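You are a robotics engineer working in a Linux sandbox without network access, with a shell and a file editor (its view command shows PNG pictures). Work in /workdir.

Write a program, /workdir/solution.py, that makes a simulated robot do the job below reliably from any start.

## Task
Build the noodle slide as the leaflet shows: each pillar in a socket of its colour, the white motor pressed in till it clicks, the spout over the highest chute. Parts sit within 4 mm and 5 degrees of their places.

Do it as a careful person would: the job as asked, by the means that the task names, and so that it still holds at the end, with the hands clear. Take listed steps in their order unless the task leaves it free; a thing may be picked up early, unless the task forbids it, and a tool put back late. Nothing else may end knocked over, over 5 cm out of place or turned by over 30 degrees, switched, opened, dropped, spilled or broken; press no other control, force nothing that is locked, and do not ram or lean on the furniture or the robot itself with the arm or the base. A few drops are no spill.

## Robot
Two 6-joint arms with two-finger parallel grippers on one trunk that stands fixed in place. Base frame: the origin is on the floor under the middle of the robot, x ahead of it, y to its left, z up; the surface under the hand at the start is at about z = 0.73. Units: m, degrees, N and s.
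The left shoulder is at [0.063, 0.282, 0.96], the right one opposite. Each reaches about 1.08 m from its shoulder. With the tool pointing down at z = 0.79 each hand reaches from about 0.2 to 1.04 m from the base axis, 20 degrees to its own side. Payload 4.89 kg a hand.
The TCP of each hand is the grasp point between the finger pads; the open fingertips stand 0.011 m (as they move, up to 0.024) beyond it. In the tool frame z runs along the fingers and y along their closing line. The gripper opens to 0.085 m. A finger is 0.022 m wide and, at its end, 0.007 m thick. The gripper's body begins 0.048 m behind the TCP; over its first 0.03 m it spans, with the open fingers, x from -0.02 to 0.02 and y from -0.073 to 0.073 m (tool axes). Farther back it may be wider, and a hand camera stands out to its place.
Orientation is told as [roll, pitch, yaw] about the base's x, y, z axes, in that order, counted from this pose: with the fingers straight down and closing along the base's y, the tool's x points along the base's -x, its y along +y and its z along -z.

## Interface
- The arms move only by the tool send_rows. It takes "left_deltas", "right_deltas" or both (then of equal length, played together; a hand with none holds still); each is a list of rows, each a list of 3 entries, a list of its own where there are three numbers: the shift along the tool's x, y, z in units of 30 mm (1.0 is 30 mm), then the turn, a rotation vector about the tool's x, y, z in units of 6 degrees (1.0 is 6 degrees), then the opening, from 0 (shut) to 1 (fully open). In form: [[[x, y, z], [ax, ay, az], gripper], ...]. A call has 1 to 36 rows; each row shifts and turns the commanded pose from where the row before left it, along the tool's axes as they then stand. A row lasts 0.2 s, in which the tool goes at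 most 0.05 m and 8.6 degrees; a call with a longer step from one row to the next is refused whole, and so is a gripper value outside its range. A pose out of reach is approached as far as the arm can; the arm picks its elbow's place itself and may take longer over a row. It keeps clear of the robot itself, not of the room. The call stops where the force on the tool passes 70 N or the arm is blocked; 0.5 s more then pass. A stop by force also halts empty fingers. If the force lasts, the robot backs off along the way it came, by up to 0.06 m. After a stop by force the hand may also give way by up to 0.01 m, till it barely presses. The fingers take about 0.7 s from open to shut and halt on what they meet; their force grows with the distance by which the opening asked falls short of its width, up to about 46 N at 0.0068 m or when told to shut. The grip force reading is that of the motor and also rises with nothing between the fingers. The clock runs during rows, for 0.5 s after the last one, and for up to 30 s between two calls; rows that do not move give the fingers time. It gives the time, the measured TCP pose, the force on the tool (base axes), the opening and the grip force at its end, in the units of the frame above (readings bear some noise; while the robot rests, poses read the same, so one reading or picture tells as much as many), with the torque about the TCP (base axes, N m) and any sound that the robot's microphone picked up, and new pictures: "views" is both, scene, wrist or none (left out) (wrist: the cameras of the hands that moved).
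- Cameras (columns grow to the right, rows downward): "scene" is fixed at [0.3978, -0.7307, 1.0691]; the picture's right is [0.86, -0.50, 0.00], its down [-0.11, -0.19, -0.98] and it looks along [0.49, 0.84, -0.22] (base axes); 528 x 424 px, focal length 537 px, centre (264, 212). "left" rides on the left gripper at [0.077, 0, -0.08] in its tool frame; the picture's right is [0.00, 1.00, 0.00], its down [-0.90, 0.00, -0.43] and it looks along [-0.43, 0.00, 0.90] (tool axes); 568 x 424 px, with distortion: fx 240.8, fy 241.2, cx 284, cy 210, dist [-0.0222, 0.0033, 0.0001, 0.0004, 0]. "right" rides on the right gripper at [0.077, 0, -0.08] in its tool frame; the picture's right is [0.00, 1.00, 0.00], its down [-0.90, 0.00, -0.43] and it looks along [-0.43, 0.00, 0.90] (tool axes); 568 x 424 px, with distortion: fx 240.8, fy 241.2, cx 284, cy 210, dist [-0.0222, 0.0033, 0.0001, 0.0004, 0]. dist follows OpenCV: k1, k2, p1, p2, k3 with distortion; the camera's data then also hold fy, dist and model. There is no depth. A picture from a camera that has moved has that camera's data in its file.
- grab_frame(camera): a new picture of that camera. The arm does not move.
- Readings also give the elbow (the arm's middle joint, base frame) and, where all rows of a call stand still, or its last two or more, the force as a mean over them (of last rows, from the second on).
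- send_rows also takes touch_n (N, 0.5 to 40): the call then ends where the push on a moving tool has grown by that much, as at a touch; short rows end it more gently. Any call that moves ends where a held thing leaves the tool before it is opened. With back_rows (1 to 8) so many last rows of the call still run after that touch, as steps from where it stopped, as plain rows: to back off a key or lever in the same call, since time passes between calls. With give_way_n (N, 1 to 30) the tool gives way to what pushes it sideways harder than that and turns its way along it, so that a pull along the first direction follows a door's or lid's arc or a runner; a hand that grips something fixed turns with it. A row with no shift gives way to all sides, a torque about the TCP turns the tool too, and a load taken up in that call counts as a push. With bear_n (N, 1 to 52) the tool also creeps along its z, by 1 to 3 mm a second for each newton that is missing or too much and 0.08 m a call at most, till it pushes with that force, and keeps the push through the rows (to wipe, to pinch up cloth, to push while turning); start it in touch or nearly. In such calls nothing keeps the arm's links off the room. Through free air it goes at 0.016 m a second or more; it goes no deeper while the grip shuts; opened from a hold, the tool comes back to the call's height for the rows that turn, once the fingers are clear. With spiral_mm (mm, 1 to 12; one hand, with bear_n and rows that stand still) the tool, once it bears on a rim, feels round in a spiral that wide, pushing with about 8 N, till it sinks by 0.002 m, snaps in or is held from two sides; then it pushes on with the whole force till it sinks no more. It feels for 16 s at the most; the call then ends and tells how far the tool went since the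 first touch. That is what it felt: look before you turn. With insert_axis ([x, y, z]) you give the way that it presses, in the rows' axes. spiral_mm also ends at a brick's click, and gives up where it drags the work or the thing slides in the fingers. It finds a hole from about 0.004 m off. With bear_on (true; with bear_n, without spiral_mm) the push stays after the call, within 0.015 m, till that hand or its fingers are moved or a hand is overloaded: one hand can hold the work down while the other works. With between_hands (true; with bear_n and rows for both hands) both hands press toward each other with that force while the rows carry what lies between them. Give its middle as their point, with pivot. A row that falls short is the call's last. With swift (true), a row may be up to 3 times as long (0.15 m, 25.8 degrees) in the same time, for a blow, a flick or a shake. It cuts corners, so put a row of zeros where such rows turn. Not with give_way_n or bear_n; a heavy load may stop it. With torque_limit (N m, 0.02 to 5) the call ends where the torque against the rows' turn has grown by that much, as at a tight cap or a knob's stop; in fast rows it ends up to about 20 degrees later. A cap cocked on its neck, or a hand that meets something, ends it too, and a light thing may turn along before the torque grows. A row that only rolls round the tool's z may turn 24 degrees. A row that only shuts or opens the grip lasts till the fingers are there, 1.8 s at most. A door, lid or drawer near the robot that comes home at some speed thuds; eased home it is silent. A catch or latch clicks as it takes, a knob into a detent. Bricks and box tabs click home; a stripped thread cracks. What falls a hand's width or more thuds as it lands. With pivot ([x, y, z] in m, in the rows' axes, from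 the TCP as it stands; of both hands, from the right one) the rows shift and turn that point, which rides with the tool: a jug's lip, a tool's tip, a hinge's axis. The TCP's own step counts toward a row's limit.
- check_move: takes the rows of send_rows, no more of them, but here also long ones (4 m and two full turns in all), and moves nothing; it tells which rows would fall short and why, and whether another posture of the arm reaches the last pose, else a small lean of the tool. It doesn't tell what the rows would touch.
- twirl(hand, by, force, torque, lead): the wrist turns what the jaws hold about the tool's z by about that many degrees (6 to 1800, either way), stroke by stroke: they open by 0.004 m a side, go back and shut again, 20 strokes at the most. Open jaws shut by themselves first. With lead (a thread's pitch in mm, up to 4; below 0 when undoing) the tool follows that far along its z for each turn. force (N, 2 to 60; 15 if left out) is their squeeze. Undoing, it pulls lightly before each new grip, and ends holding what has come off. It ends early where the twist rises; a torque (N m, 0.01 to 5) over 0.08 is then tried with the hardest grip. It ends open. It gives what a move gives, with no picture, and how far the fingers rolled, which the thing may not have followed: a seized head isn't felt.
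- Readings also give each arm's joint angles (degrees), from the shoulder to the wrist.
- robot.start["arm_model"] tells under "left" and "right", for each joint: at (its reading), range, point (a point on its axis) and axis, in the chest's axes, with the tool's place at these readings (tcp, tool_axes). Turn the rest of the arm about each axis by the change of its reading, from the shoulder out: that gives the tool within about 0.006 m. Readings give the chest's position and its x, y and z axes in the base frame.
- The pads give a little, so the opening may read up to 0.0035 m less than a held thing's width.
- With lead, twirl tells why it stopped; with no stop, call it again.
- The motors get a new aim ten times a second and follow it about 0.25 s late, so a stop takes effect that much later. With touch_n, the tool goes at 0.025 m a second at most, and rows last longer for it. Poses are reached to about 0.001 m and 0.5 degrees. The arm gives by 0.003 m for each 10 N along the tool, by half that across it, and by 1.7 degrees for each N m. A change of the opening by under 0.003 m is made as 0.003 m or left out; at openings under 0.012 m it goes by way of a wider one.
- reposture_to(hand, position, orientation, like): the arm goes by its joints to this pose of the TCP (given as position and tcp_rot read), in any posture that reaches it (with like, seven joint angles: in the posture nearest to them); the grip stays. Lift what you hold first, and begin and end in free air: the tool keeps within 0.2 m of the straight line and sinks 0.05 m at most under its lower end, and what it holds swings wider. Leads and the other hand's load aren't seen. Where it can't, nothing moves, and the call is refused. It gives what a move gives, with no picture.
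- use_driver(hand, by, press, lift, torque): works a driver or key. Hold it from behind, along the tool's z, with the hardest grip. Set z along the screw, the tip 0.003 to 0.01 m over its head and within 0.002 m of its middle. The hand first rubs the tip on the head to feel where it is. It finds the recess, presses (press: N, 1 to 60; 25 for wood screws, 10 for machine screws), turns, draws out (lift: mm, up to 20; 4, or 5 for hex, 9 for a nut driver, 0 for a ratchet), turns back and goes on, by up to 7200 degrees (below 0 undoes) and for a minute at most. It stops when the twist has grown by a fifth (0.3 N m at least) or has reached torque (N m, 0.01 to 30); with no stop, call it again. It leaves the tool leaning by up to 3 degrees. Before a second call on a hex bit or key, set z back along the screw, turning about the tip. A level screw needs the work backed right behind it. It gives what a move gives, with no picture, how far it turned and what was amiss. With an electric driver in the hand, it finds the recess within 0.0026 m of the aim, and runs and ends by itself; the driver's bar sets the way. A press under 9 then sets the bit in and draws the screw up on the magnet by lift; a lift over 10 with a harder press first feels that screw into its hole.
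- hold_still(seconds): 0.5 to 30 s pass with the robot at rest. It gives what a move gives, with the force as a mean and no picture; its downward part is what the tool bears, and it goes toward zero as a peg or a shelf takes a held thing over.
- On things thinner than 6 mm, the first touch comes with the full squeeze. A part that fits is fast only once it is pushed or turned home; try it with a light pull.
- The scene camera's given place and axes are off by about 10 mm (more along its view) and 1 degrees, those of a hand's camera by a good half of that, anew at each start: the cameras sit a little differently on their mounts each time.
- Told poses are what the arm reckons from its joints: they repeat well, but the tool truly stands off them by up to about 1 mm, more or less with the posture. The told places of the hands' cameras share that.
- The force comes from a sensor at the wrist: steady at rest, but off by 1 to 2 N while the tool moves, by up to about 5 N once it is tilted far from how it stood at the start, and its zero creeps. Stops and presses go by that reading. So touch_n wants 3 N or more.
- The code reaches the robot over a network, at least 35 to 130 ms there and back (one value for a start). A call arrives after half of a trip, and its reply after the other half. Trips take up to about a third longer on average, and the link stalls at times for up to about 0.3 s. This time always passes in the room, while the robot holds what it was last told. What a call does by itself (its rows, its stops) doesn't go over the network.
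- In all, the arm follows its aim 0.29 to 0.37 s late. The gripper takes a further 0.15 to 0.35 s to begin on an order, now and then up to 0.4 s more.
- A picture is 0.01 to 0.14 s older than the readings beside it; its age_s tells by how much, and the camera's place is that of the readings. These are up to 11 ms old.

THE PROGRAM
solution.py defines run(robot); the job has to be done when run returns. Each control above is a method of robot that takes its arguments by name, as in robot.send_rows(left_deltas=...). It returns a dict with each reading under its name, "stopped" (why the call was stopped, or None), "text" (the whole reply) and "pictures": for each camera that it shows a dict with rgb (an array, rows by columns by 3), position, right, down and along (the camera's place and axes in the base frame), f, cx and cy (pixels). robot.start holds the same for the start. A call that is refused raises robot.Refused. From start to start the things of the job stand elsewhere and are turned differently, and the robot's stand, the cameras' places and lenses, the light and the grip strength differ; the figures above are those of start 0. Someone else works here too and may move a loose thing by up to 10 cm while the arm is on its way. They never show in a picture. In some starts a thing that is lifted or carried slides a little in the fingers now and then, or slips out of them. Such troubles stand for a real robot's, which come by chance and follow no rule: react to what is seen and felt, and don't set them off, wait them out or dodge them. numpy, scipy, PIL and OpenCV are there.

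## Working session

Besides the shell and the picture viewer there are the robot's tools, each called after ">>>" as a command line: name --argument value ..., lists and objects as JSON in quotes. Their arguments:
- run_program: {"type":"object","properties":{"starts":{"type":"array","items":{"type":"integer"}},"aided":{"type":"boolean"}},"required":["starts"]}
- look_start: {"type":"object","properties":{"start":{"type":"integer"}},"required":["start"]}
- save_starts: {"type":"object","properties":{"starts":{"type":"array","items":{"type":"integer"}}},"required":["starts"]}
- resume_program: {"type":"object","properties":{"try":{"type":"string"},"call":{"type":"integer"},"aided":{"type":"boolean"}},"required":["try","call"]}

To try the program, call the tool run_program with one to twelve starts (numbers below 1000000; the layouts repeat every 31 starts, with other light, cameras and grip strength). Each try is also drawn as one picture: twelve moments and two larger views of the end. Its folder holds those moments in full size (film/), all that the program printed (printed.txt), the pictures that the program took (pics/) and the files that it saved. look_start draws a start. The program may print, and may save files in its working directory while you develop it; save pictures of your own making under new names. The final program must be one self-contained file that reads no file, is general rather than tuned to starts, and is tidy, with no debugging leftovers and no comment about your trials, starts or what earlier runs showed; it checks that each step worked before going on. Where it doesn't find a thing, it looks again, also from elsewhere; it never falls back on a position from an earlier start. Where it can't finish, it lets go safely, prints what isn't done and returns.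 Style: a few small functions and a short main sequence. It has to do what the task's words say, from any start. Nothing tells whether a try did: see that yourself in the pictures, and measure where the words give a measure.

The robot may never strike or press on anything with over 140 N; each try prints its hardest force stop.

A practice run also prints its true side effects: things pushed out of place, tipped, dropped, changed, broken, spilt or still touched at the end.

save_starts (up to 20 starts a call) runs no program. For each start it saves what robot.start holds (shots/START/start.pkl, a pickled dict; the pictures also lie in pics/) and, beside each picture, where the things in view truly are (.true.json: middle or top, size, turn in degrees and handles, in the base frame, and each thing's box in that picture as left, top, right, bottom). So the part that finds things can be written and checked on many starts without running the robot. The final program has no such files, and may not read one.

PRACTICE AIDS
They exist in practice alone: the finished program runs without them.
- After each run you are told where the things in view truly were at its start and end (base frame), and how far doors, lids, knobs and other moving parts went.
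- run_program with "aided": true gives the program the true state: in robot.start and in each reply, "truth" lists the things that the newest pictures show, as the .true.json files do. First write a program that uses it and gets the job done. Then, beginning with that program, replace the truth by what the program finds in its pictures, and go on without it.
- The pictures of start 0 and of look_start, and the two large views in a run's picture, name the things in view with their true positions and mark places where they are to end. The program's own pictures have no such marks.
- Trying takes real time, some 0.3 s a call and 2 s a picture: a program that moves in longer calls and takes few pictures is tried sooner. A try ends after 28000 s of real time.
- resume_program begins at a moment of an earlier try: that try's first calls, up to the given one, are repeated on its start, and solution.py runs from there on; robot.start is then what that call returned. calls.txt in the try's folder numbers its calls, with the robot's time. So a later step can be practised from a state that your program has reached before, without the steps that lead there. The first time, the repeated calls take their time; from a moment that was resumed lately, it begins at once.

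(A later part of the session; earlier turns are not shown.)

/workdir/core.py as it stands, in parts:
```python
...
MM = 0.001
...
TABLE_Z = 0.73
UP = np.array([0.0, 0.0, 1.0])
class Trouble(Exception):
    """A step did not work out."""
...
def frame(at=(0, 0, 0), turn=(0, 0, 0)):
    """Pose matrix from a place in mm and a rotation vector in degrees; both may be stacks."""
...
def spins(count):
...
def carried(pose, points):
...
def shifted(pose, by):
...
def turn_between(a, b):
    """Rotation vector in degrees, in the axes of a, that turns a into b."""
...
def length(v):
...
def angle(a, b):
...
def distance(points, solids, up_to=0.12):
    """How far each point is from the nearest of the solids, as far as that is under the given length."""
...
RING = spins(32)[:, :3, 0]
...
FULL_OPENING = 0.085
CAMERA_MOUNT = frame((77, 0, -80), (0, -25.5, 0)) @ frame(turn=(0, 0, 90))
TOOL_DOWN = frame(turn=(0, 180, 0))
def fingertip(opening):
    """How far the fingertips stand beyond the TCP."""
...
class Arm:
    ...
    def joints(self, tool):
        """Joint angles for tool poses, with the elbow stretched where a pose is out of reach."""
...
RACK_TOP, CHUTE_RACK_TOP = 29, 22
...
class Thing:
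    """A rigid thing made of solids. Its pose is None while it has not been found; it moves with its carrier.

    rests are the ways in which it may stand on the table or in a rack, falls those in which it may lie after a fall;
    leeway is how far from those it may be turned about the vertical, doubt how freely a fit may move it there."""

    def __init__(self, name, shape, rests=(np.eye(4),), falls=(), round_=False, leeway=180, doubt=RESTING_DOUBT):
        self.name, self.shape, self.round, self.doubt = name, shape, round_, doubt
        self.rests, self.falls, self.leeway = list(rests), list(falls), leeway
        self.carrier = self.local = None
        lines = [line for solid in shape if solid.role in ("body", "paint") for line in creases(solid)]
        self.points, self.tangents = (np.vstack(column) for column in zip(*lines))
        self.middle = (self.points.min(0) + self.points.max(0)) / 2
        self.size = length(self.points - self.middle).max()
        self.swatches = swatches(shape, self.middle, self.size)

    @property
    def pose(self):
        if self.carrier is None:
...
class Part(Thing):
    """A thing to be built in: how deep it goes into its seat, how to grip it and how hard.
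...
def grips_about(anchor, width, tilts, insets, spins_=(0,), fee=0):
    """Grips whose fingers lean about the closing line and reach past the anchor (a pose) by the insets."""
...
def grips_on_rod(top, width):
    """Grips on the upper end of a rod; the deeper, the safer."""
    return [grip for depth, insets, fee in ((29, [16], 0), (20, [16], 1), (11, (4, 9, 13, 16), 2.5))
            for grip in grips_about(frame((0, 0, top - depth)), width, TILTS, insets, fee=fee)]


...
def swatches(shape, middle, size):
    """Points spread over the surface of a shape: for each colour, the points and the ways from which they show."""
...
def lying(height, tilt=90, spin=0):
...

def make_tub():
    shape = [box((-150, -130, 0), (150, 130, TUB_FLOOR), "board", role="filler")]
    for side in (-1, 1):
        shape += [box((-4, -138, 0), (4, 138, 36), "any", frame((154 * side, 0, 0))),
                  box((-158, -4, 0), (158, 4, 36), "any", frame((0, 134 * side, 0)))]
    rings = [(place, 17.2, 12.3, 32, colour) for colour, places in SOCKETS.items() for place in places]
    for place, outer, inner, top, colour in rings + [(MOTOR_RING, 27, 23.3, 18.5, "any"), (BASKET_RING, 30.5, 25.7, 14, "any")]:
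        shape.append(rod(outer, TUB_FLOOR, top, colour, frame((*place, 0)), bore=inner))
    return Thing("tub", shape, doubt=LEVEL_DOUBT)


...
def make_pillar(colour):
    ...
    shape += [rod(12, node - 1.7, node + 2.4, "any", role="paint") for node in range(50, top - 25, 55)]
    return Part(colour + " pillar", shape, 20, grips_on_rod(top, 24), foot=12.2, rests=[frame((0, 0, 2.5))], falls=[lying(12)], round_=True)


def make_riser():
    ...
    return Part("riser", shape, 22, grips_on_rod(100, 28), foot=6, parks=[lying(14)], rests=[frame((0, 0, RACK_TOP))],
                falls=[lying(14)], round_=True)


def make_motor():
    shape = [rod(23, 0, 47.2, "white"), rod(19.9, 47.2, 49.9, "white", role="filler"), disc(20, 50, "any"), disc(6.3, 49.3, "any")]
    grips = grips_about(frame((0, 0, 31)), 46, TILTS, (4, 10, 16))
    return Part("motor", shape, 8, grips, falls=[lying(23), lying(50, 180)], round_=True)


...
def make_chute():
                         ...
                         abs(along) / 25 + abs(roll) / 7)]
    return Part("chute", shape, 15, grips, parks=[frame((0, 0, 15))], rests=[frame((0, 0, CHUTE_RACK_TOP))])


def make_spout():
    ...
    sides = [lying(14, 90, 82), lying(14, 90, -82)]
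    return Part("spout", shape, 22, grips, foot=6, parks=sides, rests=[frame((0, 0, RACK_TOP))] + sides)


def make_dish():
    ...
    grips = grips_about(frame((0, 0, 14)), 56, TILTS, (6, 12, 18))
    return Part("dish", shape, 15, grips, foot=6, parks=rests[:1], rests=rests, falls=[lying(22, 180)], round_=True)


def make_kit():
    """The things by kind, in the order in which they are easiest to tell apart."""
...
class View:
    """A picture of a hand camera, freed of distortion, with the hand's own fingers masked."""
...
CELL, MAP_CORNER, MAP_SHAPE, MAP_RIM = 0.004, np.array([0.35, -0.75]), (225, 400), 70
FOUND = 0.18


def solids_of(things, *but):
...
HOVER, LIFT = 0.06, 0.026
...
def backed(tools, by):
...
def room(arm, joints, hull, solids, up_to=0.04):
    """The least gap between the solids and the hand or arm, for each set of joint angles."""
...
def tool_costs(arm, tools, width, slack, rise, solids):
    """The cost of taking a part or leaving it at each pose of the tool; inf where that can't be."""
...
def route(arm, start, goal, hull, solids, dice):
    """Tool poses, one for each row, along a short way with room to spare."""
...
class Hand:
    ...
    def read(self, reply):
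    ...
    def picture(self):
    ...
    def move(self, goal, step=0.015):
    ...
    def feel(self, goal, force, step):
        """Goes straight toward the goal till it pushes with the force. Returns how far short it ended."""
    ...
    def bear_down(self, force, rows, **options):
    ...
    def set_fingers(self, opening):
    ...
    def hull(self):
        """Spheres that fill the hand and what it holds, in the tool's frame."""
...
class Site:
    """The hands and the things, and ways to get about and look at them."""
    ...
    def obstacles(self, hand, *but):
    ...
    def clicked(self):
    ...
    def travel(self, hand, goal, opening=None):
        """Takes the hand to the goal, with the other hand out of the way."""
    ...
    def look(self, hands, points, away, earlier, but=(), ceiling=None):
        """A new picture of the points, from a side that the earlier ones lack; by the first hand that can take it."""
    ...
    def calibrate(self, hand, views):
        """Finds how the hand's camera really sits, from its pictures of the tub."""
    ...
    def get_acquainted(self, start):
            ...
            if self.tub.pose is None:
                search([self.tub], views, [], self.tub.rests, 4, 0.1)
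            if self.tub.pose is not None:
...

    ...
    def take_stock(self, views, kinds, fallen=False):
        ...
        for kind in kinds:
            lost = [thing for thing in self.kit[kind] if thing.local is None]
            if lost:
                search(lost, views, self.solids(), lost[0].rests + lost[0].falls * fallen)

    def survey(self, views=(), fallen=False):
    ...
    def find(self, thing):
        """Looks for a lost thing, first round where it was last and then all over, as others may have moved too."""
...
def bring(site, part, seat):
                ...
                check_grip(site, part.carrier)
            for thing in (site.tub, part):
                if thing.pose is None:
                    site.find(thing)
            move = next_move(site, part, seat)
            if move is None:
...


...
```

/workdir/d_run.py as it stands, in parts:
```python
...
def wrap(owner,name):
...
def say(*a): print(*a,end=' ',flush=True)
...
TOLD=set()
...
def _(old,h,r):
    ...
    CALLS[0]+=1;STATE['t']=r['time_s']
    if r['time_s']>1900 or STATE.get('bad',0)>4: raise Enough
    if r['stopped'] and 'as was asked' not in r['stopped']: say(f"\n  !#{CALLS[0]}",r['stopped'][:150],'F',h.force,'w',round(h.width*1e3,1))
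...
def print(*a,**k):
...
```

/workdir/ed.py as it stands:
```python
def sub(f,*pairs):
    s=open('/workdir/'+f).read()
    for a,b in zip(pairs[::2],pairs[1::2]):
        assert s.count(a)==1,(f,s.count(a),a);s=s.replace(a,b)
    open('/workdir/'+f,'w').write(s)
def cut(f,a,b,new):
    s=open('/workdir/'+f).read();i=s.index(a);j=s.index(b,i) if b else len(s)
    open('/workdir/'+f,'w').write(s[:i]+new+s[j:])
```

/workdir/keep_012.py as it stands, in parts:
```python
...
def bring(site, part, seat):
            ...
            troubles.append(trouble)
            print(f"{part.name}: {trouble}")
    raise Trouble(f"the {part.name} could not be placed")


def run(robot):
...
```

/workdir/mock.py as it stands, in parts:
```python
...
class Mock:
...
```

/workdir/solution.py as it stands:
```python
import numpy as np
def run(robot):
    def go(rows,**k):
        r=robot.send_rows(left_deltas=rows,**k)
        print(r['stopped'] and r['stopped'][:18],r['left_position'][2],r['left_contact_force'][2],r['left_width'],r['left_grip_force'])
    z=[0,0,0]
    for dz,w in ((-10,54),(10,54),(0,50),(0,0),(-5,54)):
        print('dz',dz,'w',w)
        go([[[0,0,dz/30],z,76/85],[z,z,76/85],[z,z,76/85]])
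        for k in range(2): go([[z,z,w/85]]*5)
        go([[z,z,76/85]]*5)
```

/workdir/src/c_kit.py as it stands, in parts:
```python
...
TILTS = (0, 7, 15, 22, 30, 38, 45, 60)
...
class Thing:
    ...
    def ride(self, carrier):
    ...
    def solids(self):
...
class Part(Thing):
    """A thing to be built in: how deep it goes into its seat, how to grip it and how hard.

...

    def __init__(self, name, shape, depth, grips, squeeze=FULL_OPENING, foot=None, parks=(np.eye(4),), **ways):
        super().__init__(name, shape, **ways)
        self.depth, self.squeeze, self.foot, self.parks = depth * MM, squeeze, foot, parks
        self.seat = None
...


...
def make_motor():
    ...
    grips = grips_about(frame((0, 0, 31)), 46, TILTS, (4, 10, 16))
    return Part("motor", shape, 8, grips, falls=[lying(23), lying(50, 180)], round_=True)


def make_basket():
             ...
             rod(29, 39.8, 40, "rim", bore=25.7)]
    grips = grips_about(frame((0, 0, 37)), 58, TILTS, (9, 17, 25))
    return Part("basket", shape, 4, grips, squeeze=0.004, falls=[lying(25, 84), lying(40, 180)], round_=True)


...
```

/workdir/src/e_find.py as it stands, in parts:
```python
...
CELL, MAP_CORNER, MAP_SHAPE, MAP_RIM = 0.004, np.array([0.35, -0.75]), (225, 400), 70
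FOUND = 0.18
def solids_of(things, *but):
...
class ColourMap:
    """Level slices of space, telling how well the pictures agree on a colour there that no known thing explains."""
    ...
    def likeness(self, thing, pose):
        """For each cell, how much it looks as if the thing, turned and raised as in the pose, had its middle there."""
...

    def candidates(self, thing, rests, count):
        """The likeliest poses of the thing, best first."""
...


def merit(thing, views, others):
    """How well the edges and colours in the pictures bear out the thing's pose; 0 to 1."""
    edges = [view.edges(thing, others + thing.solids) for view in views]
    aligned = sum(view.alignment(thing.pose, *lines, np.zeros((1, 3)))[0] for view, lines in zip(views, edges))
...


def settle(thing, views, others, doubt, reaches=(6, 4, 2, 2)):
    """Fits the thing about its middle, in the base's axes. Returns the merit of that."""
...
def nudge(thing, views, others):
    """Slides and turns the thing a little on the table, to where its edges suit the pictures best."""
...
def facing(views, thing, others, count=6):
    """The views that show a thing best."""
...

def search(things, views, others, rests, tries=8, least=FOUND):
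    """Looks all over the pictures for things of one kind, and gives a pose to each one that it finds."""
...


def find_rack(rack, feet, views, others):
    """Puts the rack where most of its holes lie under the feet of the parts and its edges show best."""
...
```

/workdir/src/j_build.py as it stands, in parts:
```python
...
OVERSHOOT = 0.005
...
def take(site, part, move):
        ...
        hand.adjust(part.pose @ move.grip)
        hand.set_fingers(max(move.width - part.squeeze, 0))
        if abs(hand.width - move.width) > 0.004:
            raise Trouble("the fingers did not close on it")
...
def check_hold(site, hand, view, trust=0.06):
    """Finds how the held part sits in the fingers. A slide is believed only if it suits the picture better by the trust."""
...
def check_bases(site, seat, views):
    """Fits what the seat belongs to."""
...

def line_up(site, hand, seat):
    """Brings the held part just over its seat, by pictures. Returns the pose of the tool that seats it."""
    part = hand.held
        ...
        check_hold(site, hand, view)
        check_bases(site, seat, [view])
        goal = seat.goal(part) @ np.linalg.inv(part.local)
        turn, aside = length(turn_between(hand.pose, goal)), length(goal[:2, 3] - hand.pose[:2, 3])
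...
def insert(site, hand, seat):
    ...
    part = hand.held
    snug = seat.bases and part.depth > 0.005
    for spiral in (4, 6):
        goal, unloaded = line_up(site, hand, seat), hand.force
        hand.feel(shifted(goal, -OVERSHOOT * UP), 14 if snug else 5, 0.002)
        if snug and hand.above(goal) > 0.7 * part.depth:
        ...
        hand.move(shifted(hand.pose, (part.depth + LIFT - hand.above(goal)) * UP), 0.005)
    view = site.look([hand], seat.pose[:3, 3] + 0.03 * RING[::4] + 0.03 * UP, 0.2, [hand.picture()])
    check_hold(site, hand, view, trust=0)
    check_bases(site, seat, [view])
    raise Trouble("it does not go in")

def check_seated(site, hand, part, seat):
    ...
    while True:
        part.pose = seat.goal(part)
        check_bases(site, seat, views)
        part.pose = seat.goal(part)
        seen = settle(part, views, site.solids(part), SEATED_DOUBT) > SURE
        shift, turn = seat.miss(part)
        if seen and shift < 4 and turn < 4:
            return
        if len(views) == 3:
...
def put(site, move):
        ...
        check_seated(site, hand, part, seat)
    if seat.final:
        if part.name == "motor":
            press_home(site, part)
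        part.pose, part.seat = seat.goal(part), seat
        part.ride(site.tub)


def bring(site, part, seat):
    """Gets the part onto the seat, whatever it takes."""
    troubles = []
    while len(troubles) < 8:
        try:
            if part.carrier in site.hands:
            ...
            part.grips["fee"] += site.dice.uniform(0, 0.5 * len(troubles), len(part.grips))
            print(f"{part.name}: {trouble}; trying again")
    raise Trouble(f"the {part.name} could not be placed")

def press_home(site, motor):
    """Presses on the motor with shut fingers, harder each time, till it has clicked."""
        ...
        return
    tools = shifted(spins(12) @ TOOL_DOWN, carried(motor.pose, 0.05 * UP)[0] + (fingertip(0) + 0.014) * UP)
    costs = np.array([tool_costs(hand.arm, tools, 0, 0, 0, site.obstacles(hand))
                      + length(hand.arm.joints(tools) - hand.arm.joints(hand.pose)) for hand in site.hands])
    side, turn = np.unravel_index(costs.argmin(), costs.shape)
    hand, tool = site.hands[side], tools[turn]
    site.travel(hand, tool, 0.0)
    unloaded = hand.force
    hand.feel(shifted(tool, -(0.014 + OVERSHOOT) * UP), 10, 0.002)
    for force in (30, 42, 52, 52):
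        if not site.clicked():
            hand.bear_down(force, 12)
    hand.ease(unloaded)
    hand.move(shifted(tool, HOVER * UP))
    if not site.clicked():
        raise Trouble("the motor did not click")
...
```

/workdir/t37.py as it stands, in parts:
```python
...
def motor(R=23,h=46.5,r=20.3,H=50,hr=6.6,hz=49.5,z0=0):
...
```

```bash
cd /workdir && cat > /tmp/e1.py <<'EOF'
from ed import *
sub('src/c_kit.py',
'''how deep it goes into its seat, how to grip it and how hard.''','''how deep it goes into its seat and how to grip it.''',
'grips, squeeze=FULL_OPENING, foot=None','grips, foot=None',
'self.depth, self.squeeze, self.foot, self.parks = depth * MM, squeeze, foot, parks','self.depth, self.foot, self.parks = depth * MM, foot, parks',
'58, TILTS, (9, 17, 25))','58, TILTS, (9, 16, 23))',
'grips, squeeze=0.004, falls','grips, falls')
sub('src/j_build.py',
'''        hand.set_fingers(max(move.width - part.squeeze, 0))
        if abs(hand.width - move.width) > 0.004:''','''        hand.set_fingers(0)
        if abs(hand.width - move.width) > 0.0045:''',
'''def line_up(site, hand, seat):
    """Brings the held part just over its seat, by pictures. Returns the pose of the tool that seats it."""''',
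'''def line_up(site, hand, seat, side_views):
    """Brings the held part just over its seat, by pictures. Returns the pose of the tool that seats it."""''',
'''        check_bases(site, seat, [view])
        goal = seat.goal''','''        check_bases(site, seat, [view] + side_views)
        goal = seat.goal''',
'''    snug = seat.bases and part.depth > 0.005
    for spiral in (4, 6):
        goal, unloaded = line_up(site, hand, seat), hand.force
''','''    snug, side_views = seat.bases and part.depth > 0.005, []
    for spiral in (4, 6):
        goal, unloaded = line_up(site, hand, seat, side_views), hand.force
''',
'''    view = site.look([hand], seat.pose[:3, 3] + 0.03 * RING[::4] + 0.03 * UP, 0.2, [hand.picture()])
    check_hold(site, hand, view, trust=0)
    check_bases(site, seat, [view])
    raise''','''        above = hand.pose
        side_views = [site.look([hand], seat.pose[:3, 3] + 0.03 * RING[::4] + 0.03 * UP, 0.2, [hand.picture()])]
        check_hold(site, hand, side_views[0], trust=0)
        site.travel(hand, above)
    raise''',
'''    if seat.final:
        if part.name == "motor":
            press_home(site, part)
        part.pose, part.seat = seat.goal(part), seat
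        part.ride(site.tub)
''','''    part.pose = seat.goal(part)
    if seat.final:
        if part.name == "motor":
            press_home(site, part)
        part.seat = seat
        part.ride(site.tub)
''',
'''    troubles = []
    while len(troubles) < 8:
        try:''','''    troubles = []
    for _ in range(40):
        try:''',
'''            print(f"{part.name}: {trouble}; trying again")
''','''            print(f"{part.name}: {trouble}")
            if len(troubles) == 8:
                break
''',
'''    tools = shifted(spins(12) @ TOOL_DOWN, carried(motor.pose, 0.05 * UP)[0] + (fingertip(0) + 0.014) * UP)
''','''    leans = np.vstack([spins(12) @ frame(turn=(0, lean, 0)) for lean in (-40, -25, -12, 0, 12, 25, 40)])
    tools = shifted(backed(leans @ TOOL_DOWN, fingertip(0)), carried(motor.pose, 0.066 * UP)[0])
''',
'''tool_costs(hand.arm, tools, 0, 0, 0, site.obstacles(hand))
                      + length(hand.arm.joints(tools) - hand.arm.joints(hand.pose)) for hand in site.hands])
    side, turn = np.unravel_index(costs.argmin(), costs.shape)
''','''tool_costs(hand.arm, tools, 0, 0, -0.02, site.obstacles(hand, motor)) + 20 * (1 + tools[:, 2, 2])
                      + length(hand.arm.joints(tools) - hand.arm.joints(hand.pose)) for hand in site.hands])
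    if np.isinf(costs.min()):
        raise Trouble("no hand can press on it")
    side, turn = np.unravel_index(costs.argmin(), costs.shape)
''',
'''    hand.feel(shifted(tool, -(0.014 + OVERSHOOT) * UP), 10, 0.002)
    for force in (30, 42, 52, 52):
        if not site.clicked():
            hand.bear_down(force, 12)
''','''    on_top = 0.001 < hand.feel(shifted(tool, -(0.016 + OVERSHOOT) * UP), 10, 0.002) < 0.017
    for force in (30, 42, 52, 52):
        if on_top and not site.clicked():
            hand.bear_down(force, 12)
''',
'''    hand.move(shifted(tool, HOVER * UP))
''','''    hand.move(tool)
''')
cut('src/e_find.py','    def candidates','\n\ndef merit','''    def candidates(self, thing, rest, count):
        """The likeliest poses of the thing when it rests in this way, best first."""
        found = []
        upright = thing.round and abs(rest[2, 2]) > 0.99
        turns = spins(1 if upright else int(np.clip(thing.size / 0.002, 16, 60)))
        for pose in turns[angle(turns[:, :3, 0], RING[0]) <= thing.leeway] @ shifted(rest, TABLE_Z * UP):
            score = self.likeness(thing, pose)
            peaks = np.argwhere((score == cv2.dilate(score, np.ones((7, 7)))) & (score > max(0.02, 0.4 * score.max())))
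            for cell in peaks[np.argsort(-score[tuple(peaks.T)])[:count]]:
                shift = MAP_CORNER + cell * CELL - carried(pose, thing.middle)[0, :2]
                found.append((score[tuple(cell)], shifted(pose, (*shift, 0))))
        return [pose for _, pose in sorted(found, key=lambda pair: -pair[0])]
''')
cut('src/e_find.py','def search(','def find_rack','''def distinct(thing, poses, others, count):
    """The first of the poses that differ from one another and leave the others their room."""
    kept, places = [], []
    for pose in poses:
        marks = carried(pose, thing.middle + thing.size * np.array([0 * UP, UP, (not thing.round, 0, 0)]))
        if len(kept) < count and all(length(marks - old).max() > 0.01 + 0.2 * thing.size for old in places):
            if distance(marks[0], others) > 0.004:
                kept.append(pose)
                places.append(marks)
    return kept


def search(things, views, others, rests, tries=6, least=FOUND):
    """Looks all over the pictures for things of one kind, and gives a pose to each one that it finds."""
    for thing in things:
        known = others + solids_of(things)
        colours, best = ColourMap(views, known), (least, None)
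        for rest in rests:
            for thing.pose in distinct(thing, colours.candidates(thing, rest, tries), known, tries):
                clear = facing(views, thing, known)
                nudge(thing, clear, known)
                score = settle(thing, clear, known, thing.doubt)
                if score > best[0] and distance(thing.centre, known) > 0.004:
                    best = score, thing.pose
        thing.merit, thing.pose = best
        if thing.pose is None:
            return


''')
EOF
PYTHONPATH=. python /tmp/e1.py && python build.py - && cat > t43.py <<'EOF'
"""re-run detection on the survey pictures of any run: t43.py run [kinds]"""
from rp import *
from mock import Mock
def load(run,count=None):
    d=f'runs/{run}/';site=Site(Mock(0));L=pickle.load(open(d+'lay.pkl','rb'))
    F=sorted(glob.glob(d+'pics/*.png'),key=lambda f:int(f.split('/')[-1].split('_')[0]))
    C=[int(l.split()[0]) for l in open(d+'calls.txt') if 'grab_frame' in l];first=int(re.search(r'\n#(\d+) ',open(d+'log.txt').read())[1]);V=[]
    for n,f in zip(C,F[-len(C):]):
        if n>first: break
        p=json.load(open(f[:-4]+'.json'));p['rgb']=cv2.imread(f)[...,::-1].copy();h=site.hands['left' in f]
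        cam=np.eye(4);cam[:3]=np.array([p[k] for k in('right','down','along','position')]).T;h.pose=cam@np.linalg.inv(CAMERA_MOUNT);h.width=.085;V.append(View(p,h))
    site.tub.pose=L[0][1]
    for h in site.hands*2: site.calibrate(h,V)
    return site,V,L
if __name__=='__main__':
  for run in sys.argv[2:]:
    site,V,L=load(run);kind=sys.argv[1]
    for t,(n,p) in zip(site.things,L):
        if kind not in n and t is not site.tub: t.pose=p
    t0=time.time();T=site.kit[kind];search(T,V,site.solids(),T[0].rests)
    print(run,len(V),[(t.pose[:3,3]*1e3,round(angle(t.pose[:3,2],UP)),round(t.merit,2)) for t in T if t.pose is not None],round(time.time()-t0))
EOF
OMP_NUM_THREADS=1 python t43.py dish 016_start6 016_start18 016_start30 016_start12 015_start0 015_start11
```

```text
016_start6 18 [(array([ 803.68, -491.1 ,  744.9 ]), 0, np.float64(0.58))] 1
016_start18 18 [(array([ 479.62, -163.24,  745.39]), 0, np.float64(0.65))] 1
016_start30 18 [(array([ 770.07, -512.45,  745.62]), 0, np.float64(0.39))] 1
016_start12 18 [(array([ 684.73, -362.51,  743.39]), 41, np.float64(0.56))] 2
015_start0 18 [(array([712.7 ,   1.02, 743.82]), 41, np.float64(0.55))] 1
015_start11 18 [(array([ 906.32, -339.34,  745.24]), 0, np.float64(0.61))] 1
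```

```bash
cd /workdir && python - <<'EOF'
import pickle,glob,numpy as np
for d in sorted(glob.glob('runs/01[245]_start*/')):
    try: D=pickle.load(open(d+'log.pkl','rb'))
    except Exception: continue
    T0=D['start'].get('truth') or [];out={}
    for e in D['log']:
        if e['n']>62: break
        for t in e['truth'] or []:
            c=np.array(t['centre']);q=[np.linalg.norm(c-np.array(u['centre'])) for u in T0 if u['name']==t['name']]
            if q and min(q)>.004 and 'basket' not in t['name']: out.setdefault(t['name'],(e['n'],c,round(min(q),3)))
    print(d[5:-1],len(T0),out)
print(D['start']['truth'][0]); print(D['start']['text'][:1500])
EOF
```

```text
Traceback (most recent call last):
  File "<stdin>", line 8, in <module>
KeyError: 'truth'
```

```bash
cd /workdir && python - <<'EOF'
import pickle,glob,numpy as np
for d in sorted(glob.glob('runs/01[245]_start*/')):
    try: D=pickle.load(open(d+'log.pkl','rb'))
    except Exception: continue
    T0=D['start'].get('truth') or [];out={}
    for e in D['log']:
        if e['n']>62 or not T0: break
        for t in e.get('truth') or []:
            c=np.array(t['centre']);q=[np.linalg.norm(c-np.array(u['centre'])) for u in T0 if u['name']==t['name']]
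            if q and min(q)>.004 and 'basket' not in t['name']: out.setdefault(t['name'],(e['n'],c,round(min(q),3)))
    print(d[5:-1],len(T0),out)
EOF
```

```text
012_start0 16 {}
012_start11 16 {}
012_start14 16 {}
012_start15 16 {}
014_start0 16 {}
014_start11 16 {}
014_start14 16 {}
014_start15 16 {}
014_start2 16 {}
014_start6 16 {}
015_start0 16 {}
015_start11 16 {}
015_start12 16 {}
015_start14 16 {}
015_start15 16 {}
015_start2 16 {}
015_start29 16 {}
015_start6 16 {}
```

```bash
cd /workdir && cat > /tmp/e1.py <<'EOF'
from ed import *
sub('src/c_kit.py',
'''    rests are the ways in which it may stand on the table or in a rack, falls those in which it may lie after a fall;
''','''    rests are the ways in which it may stand on the table or in a rack, falls those in which it may be tilted after a fall;
''',
'''        self.rests, self.falls, self.leeway = list(rests), list(falls), leeway
        self.carrier = self.local = None
''','''        self.carrier = self.local = None
''',
'''        self.swatches = swatches(shape, self.middle, self.size)
''','''        self.swatches = swatches(shape, self.middle, self.size)
        self.rests, self.leeway = rests, leeway
        self.falls = [shifted(fall, -carried(fall, self.points)[:, 2].min() * UP) for fall in falls]
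''',
'''    """Grips on the upper end of a rod; the deeper, the safer."""
    return [grip for depth, insets, fee in ((29, [16], 0), (20, [16], 1), (11, (4, 9, 13, 16), 2.5))
            for grip in grips_about(frame((0, 0, top - depth)), width, TILTS, insets, fee=fee)]
''','''    """Grips on the upper end of a rod, the deeper the safer, and across it for when it lies."""
    ends = [grips_about(frame((0, 0, top - depth)), width, TILTS, insets, fee=fee)
            for depth, insets, fee in ((29, [16], 0), (20, [16], 1), (11, (4, 9, 13, 16), 2.5))]
    across = [grips_about(frame((0, 0, height)), width, [tilt], [inset], fee=1)
              for height in np.linspace(15, top - 20, top // 35 + 1) for tilt, inset in ((65, 5), (90, 8), (115, 5))]
    return sum(ends + across, [])
''',
'''def make_tub():''','''def tumbles(tilts, spins_=(0,), first=np.eye(4)):
    return [lying(0, tilt, spin) @ first for tilt in tilts for spin in spins_]


def make_tub():''',
'''foot=12.2, rests=[frame((0, 0, 2.5))], falls=[lying(12)], round_=True)''','''foot=12.2, parks=[np.eye(4), lying(12)],
                rests=[frame((0, 0, 2.5))], falls=tumbles([0, *range(30, 151, 10), 180]), round_=True)''',
'''                falls=[lying(14)], round_=True)''','''                falls=tumbles([0, *range(30, 151, 10), 180]), round_=True)''',
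'''46, TILTS, (4, 10, 16))
    return Part("motor", shape, 8, grips, falls=[lying(23), lying(50, 180)], round_=True)''','''46, TILTS, (4, 10, 16)) + grips_about(frame((0, 0, 22)), 46, (90, 120, 140), [10])
    return Part("motor", shape, 8, grips, parks=[np.eye(4), lying(23)], falls=tumbles(range(0, 181, 18)), round_=True)''',
'''58, TILTS, (9, 16, 23))
    return Part("basket", shape, 4, grips, falls=[lying(25, 84), lying(40, 180)], round_=True)''','''58, TILTS, (9, 16, 23)) + grips_about(frame((0, 0, 33)), 57, (90, 120, 140), [6])
    return Part("basket", shape, 4, grips, parks=[np.eye(4), lying(25, 84)], falls=tumbles(range(0, 181, 12)), round_=True)''',
'''parks=[frame((0, 0, 15))], rests=[frame((0, 0, CHUTE_RACK_TOP))])''','''parks=[frame((0, 0, 15))], rests=[frame((0, 0, CHUTE_RACK_TOP))],
                falls=tumbles(range(60, 121, 10), range(0, 360, 24), frame(turn=(0, 90, 0))))''',
'''rests=[frame((0, 0, RACK_TOP))] + sides)''','''rests=[frame((0, 0, RACK_TOP))] + sides,
                falls=tumbles(range(30, 151, 20), range(0, 360, 30)))''',
'''falls=[lying(22, 180)], round_=True)''','''falls=tumbles(range(0, 181, 20)), round_=True)''')
sub('src/e_find.py',
'FOUND = 0.18\n','FOUND = 0.18\nLEVELS, FALLEN_DOUBT, FALLEN_HANDICAP = (0, 12, 26, 42), (8,) * 6, 0.08\n',
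'''    def candidates(self, thing, rest, count):
        """The likeliest poses of the thing when it rests in this way, best first."""''','''    def candidates(self, thing, rest, levels, count):
        """The likeliest poses of the thing when it rests in this way at one of the levels (mm), best first."""''',
'''        for pose in turns[angle(turns[:, :3, 0], RING[0]) <= thing.leeway] @ shifted(rest, TABLE_Z * UP):
''','''        for turn, level in itertools.product(turns[angle(turns[:, :3, 0], RING[0]) <= thing.leeway], levels):
            pose = shifted(turn @ rest, (TABLE_Z + level * MM) * UP)
''')
cut('src/e_find.py','def search(','def find_rack','''def search(things, views, others, fallen=False, least=FOUND):
    """Looks all over the pictures for things of one kind, and gives a pose to each one that it finds."""
    for thing in things:
        known = others + solids_of(things)
        colours, best = ColourMap(views, known), (least, None)
        ways = [(rest, [0], 6, thing.doubt, 0) for rest in thing.rests]
        ways += [(fall, LEVELS, 3, FALLEN_DOUBT, FALLEN_HANDICAP) for fall in thing.falls if fallen]
        for rest, levels, tries, doubt, handicap in ways:
            for thing.pose in distinct(thing, colours.candidates(thing, rest, levels, tries), known, tries):
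                clear = facing(views, thing, known)
                nudge(thing, clear, known)
                score = settle(thing, clear, known, doubt) - handicap
                if score > best[0] and distance(thing.centre, known) > 0.004:
                    best = score, thing.pose
        thing.merit, thing.pose = best
        if thing.pose is None:
            return


''')
sub('src/h_site.py','search([self.tub], views, [], self.tub.rests, 4, 0.1)','search([self.tub], views, [], least=0.1)',
'''            lost = [thing for thing in self.kit[kind] if thing.local is None]
            if lost:
                search(lost, views, self.solids(), lost[0].rests + lost[0].falls * fallen)
''','''            search([thing for thing in self.kit[kind] if thing.local is None], views, self.solids(), fallen)
''',
'''        if thing.pose is None:
            raise Trouble(f"the {thing.name} is not to be found")
''','''        return thing.pose is not None
''')
sub('src/j_build.py','''            for thing in (site.tub, part):
                if thing.pose is None:
                    site.find(thing)
''','''            if any(thing.pose is None and not site.find(thing) for thing in (site.tub, part)):
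                break
''')
EOF
PYTHONPATH=. python /tmp/e1.py && python build.py - && python - <<'EOF'
from core import *
import time;t=time.time();k=make_kit();print(time.time()-t,{n:(len(v[0].grips),len(v[0].falls)) for n,v in k.items() if hasattr(v[0],'grips')})
EOF
cat > d_drop.py <<'EOF'

# ---- dev: stand-in for slips, the fingers open on the way
DROPS={'left':None}
@wrap(None,'put')
def _(old,site,m):
    part=m.hand.held;rng=STATE.setdefault('rng',np.random.default_rng(int(site.tub.pose[0,3]*1e5)))
    if m.target.final and part not in STATE.setdefault('seen',[]):
        STATE['seen'].append(part)
        if rng.random()<DROP_P.get(part.name.split()[-1],0):
            hand=m.hand;poses=route(hand.arm,hand.pose,shifted(m.tool,(part.depth+LIFT)*UP),hand.hull(),site.obstacles(hand),site.dice) if length(site.hands[hand is site.hands[0]].pose[:3,3]-site.hands[hand is site.hands[0]].home[:3,3])<.02 else None
            if poses:
                k=int(rng.integers(1,max(min(len(poses)-4,18),2)));P=np.array([hand.pose,*poses[:k+4]])
                sh=np.einsum("ni,nij->nj",np.diff(P[:,:3,3],axis=0),P[:-1,:3,:3])/.03;tu=turn_between(P[:-1],P[1:])/6
                hand.read(hand.robot.send_rows(**{hand.side+'_deltas':[[a,b,0 if i<k else min((hand.span+.012)/.085,1)] for i,(a,b) in enumerate(zip(sh.tolist(),tu.tolist()))]}))
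                hand.set_fingers(0);say(f"\n  DROP#{CALLS[0]} {part.name} row {k}/{len(poses)} at",part.centre*1e3);STATE['bad']=STATE.get('bad',0)-2
                raise Trouble('dropped')
    old(site,m)
@wrap(Site,'find')
def _(old,site,t):
    t0=time.process_time();r=old(site,t);TOLD.clear()
    say(f"\n  FIND#{CALLS[0]} {t.name}",r and (t.centre*1e3,round(angle(t.pose[:3,2],UP)),round(t.merit,2)),'cpu',round(time.process_time()-t0));return r
@wrap(None,'bring')
def _(old,site,part,seat):
    try: old(site,part,seat)
    except Trouble as e:
        if not seat.final: raise
        say('\n  GAVE UP',e);raise
DROP_P=dict(basket=.4,motor=.4,pillar=.35,chute=.4,riser=.4,spout=.5,dish=.5)
EOF
cat d_run.py d_drop.py | sed "s/r\['time_s'\]>1900/r['time_s']>2300/" > d_tmp.py; python build.py d_tmp.py; cp solution.py keep_019.py; sed -i 's/T\[0\].rests)/False)/' t43.py; OMP_NUM_THREADS=1 python t43.py dish 016_start6
```

```text
1.6001553535461426 {'black': (132, 15), 'blue': (126, 15), 'white': (120, 15), 'yellow': (108, 15), 'dish': (45, 10), 'red': (102, 15), 'chute': (709, 105), 'riser': (108, 15), 'motor': (51, 11), 'basket': (51, 16), 'spout': (196, 84)}
1748 lines
016_start6 18 [(array([ 803.68, -491.1 ,  744.9 ]), 0, np.float64(0.58))] 1
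```

```bash
cd /workdir && ls && wc -l src/*.py && cat d_run.py && cat d_drop.py && cat build.py
```

```text
__pycache__
ba.py
build.py
core.py
d_drop.py
d_run.py
d_survey.py
d_sv.py
d_tmp.py
d_truth.py
det.sh
dev.py
ed.py
geo.py
keep_012.py
keep_015.py
keep_016.py
keep_019.py
ld.py
mock.py
o1.txt
o2.txt
off.py
pics
pl.sh
px.py
rp.py
runs
sf.py
shots
solution.py
src
start0
stats.pkl
t1.py
t10.py
t11.py
t12.py
t13.py
t14.py
t15.py
t16.py
t17.py
t18.py
t19.py
t2.py
t20.py
t21.py
t22.py
t23.py
t24.py
t25.py
t26.py
t27.py
t28.py
t29.py
t3.py
t30.py
t31.py
t32.py
t33.py
t34.py
t35.py
t36.py
t37.py
t38.py
t39.py
t4.py
t40.py
t41.py
t42.py
t43.py
t5.py
t6.py
t7.py
t8.py
t9.py
v
x_all.pkl
x_all2.pkl
x_tub.pkl
  151 src/a_geo.py
   89 src/b_arm.py
  262 src/c_kit.py
  175 src/d_view.py
  178 src/e_find.py
  128 src/f_plan.py
  100 src/g_hand.py
  186 src/h_site.py
  131 src/i_work.py
  235 src/j_build.py
 1635 total
import pickle,time,resource,sys
np.set_printoptions(precision=1,suppress=True,linewidth=200)
class Enough(Exception): pass
G=globals();LOG=[];STATE={};CALLS=[0]
def wrap(owner,name):
    def deco(f):
        old=getattr(owner,name) if owner else G[name]
        new=lambda *a,**k:f(old,*a,**k)
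        setattr(owner,name,new) if owner else G.__setitem__(name,new)
    return deco
def say(*a): print(*a,end=' ',flush=True)
def snap(site):
    return dict(things=[(t.local,None if t.carrier is None else getattr(t.carrier,'side','tub')) for t in site.things],area=site.area and tuple(site.area),
      hands=[dict(mount=h.mount,pose=h.pose,width=h.width,opening=h.opening,span=h.span,slack=h.slack,tints=[np.median(np.vstack(h.tints[:9]),0)[None]]*9 if h.tints else []) for h in site.hands])
TOLD=set()
def compare(truth,held=False):
    site=STATE['site']
    if site.area is None: return
    for t in truth:
        kind=next((k for k in('tub','chute','riser','basket','red','yellow','white','blue','black','motor','spout','dish') if k in t['name']),None)
        c=np.array(t['centre']);D=[(length(x.centre-c),x) for x in site.kit.get(kind,[]) if x.pose is not None]
        d,x=min(D,key=lambda q:q[0]) if D else (1,None)
        key=(kind,*(c*100).round())
        if d>(.003 if held else .005) and key not in TOLD and held==(x is not None and x.carrier in site.hands): TOLD.add(key);say(f"\n  TRUTH#{CALLS[0]} {kind}",c*1e3,f"tilt{t['tilt']} off",'-' if x is None else (x.centre-c)*1e3)
@wrap(Hand,'picture')
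def _(old,h):
    r=h.robot.grab_frame(camera=h.side);p=r['pictures'][h.side];CALLS[0]+=1;v=View(p,h);v.n=CALLS[0];compare(r.get('truth') or [])
    LOG.append(dict(n=v.n,truth=r.get('truth'),side=h.side,fn=sys._getframe(2).f_code.co_name,part=STATE.get('part'),**snap(STATE['site'])));return v
@wrap(Hand,'read')
def _(old,h,r):
    old(h,r)
    if r is h.robot.start: return
    CALLS[0]+=1;STATE['t']=r['time_s']
    if r['time_s']>1900 or STATE.get('bad',0)>4: raise Enough
    if r['stopped'] and 'as was asked' not in r['stopped']: say(f"\n  !#{CALLS[0]}",r['stopped'][:150],'F',h.force,'w',round(h.width*1e3,1))
    if 'heard' in r['text']: say(f"<#{CALLS[0]}",r['text'][r['text'].index('heard'):].split('\n')[0][:60],'>')
@wrap(None,'settle')
def _(old,t,V,*a):
    p=t.pose;m=old(t,V,*a);fn=sys._getframe(2).f_code.co_name
    if fn in('sight','check_seated'): say(f"{fn[-3:]}#{V[-1].n}:{m*100:.0f}/{length(carried(p,t.middle)-t.centre)[0]*1e3:.1f}/{length(turn_between(p,t.pose)):.0f}d")
    if fn=='check_bases': say(f"tub:{m*100:.0f}/{length((t.pose-p)[:3,3])*1e3:.1f}")
    return m
@wrap(None,'fit')
def _(old,t,V,*a,**k):
    p=t.pose;m=old(t,V,*a,**k);fn=sys._getframe(2).f_code.co_name
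    if fn=='check_bases' and m>0: say(f"{t.name[:3]}:{m*100:.0f}/{length((t.pose-p)[:3,3])*1e3:.1f}")
    return m
@wrap(None,'check_hold')
def _(old,site,h,v,**k):
    t=h.held;p=t.local;old(site,h,v,**k);d=t.local@np.linalg.inv(p);a=turn_between(np.eye(4),d)[1]
    say(f"{'SLID' if length(d[:3,3])>.003 or abs(a)>2 else 'hold'}#{v.n}:{merit(t,[v],site.solids(t))*100:.0f}/{length(d[:3,3])*1e3:.1f}/{a:.1f}d");compare(LOG[-1]['truth'] or [],True)
@wrap(Hand,'feel')
def _(old,h,g,f,s):
    r=old(h,g,f,s);say(f"f{f}:{r*1e3:.1f}");return r
@wrap(Hand,'bear_down')
def _(old,h,f,*a,**k):
    p=h.pose;old(h,f,*a,**k);say(f"bear{f}",(h.pose-p)[:3,3]*1e3,'F',h.force)
@wrap(Seat,'miss')
def _(old,s,p):
    r=old(s,p);say('miss%.1f/%.1f'%r);return r
@wrap(None,'take')
def _(old,site,part,m):
    STATE['part']=site.things.index(part);STATE.setdefault('marks',{})[CALLS[0]]=snap(site)
    say(f"\n#{CALLS[0]} {STATE['t']:.0f}s {part.name} {m.hand.side[0]}{angle((part.pose@m.grip)[:3,2],-UP):.0f}/{angle(m.tool[:3,2],-UP):.0f}",part.centre*1e3,'' if m.target.final else 'STATION');old(site,part,m);say('w%.1f'%(m.hand.width*1e3))
@wrap(None,'put')
def _(old,site,m): say('\n    put');old(site,m)
@wrap(Site,'get_acquainted')
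def _(old,site,start):
    STATE['site']=site;old(site,start)
    pickle.dump([(t.name,t.pose) for t in site.things],open('lay.pkl','wb'))
    say(*[f"{t.name[:3]}{int(getattr(t,'merit',0)*100) if t.pose is not None else '--'}" for t in site.things])
_run=run
import builtins
def print(*a,**k):
    if 'end' in k: builtins.print(*a,**k,file=STATE['f'])
    else: STATE['bad']=STATE.get('bad',0)+1;builtins.print('\n  ***',*a,file=STATE['f'],flush=True);builtins.print(f"#{CALLS[0]}",*a)
def run(robot):
    STATE['f']=open('log.txt','w');t0=time.time()
    try: _run(robot)
    except Enough: print('enough')
    finally:
        pickle.dump(dict(log=LOG,marks=STATE.get('marks'),start={k:v for k,v in robot.start.items() if k!='pictures'}),open('log.pkl','wb'))
        print('cpu',round(time.process_time()),'real',round(time.time()-t0),'MB',resource.getrusage(0).ru_maxrss//1024)

# ---- dev: stand-in for slips, the fingers open on the way
DROPS={'left':None}
@wrap(None,'put')
def _(old,site,m):
    part=m.hand.held;rng=STATE.setdefault('rng',np.random.default_rng(int(site.tub.pose[0,3]*1e5)))
    if m.target.final and part not in STATE.setdefault('seen',[]):
        STATE['seen'].append(part)
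        if rng.random()<DROP_P.get(part.name.split()[-1],0):
            hand=m.hand;poses=route(hand.arm,hand.pose,shifted(m.tool,(part.depth+LIFT)*UP),hand.hull(),site.obstacles(hand),site.dice) if length(site.hands[hand is site.hands[0]].pose[:3,3]-site.hands[hand is site.hands[0]].home[:3,3])<.02 else None
            if poses:
                k=int(rng.integers(1,max(min(len(poses)-4,18),2)));P=np.array([hand.pose,*poses[:k+4]])
                sh=np.einsum("ni,nij->nj",np.diff(P[:,:3,3],axis=0),P[:-1,:3,:3])/.03;tu=turn_between(P[:-1],P[1:])/6
                hand.read(hand.robot.send_rows(**{hand.side+'_deltas':[[a,b,0 if i<k else min((hand.span+.012)/.085,1)] for i,(a,b) in enumerate(zip(sh.tolist(),tu.tolist()))]}))
                hand.set_fingers(0);say(f"\n  DROP#{CALLS[0]} {part.name} row {k}/{len(poses)} at",part.centre*1e3);STATE['bad']=STATE.get('bad',0)-2
                raise Trouble('dropped')
    old(site,m)
@wrap(Site,'find')
def _(old,site,t):
    t0=time.process_time();r=old(site,t);TOLD.clear()
    say(f"\n  FIND#{CALLS[0]} {t.name}",r and (t.centre*1e3,round(angle(t.pose[:3,2],UP)),round(t.merit,2)),'cpu',round(time.process_time()-t0));return r
@wrap(None,'bring')
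def _(old,site,part,seat):
    try: old(site,part,seat)
    except Trouble as e:
        if not seat.final: raise
        say('\n  GAVE UP',e);raise
DROP_P=dict(basket=.4,motor=.4,pillar=.35,chute=.4,riser=.4,spout=.5,dish=.5)
"""build.py [dev file]: joins src/*.py into solution.py; a dev file is appended for practice runs"""
import glob,sys
txt=''.join(open(f).read() for f in sorted(glob.glob('/workdir/src/*.py')))
open('/workdir/core.py','w').write(txt)
if len(sys.argv)>1 and sys.argv[1]=='-': sys.exit()
if len(sys.argv)>1: txt+='\n\n'+open(sys.argv[1]).read()
open('/workdir/solution.py','w').write(txt)
print(len(txt.splitlines()),'lines')
```

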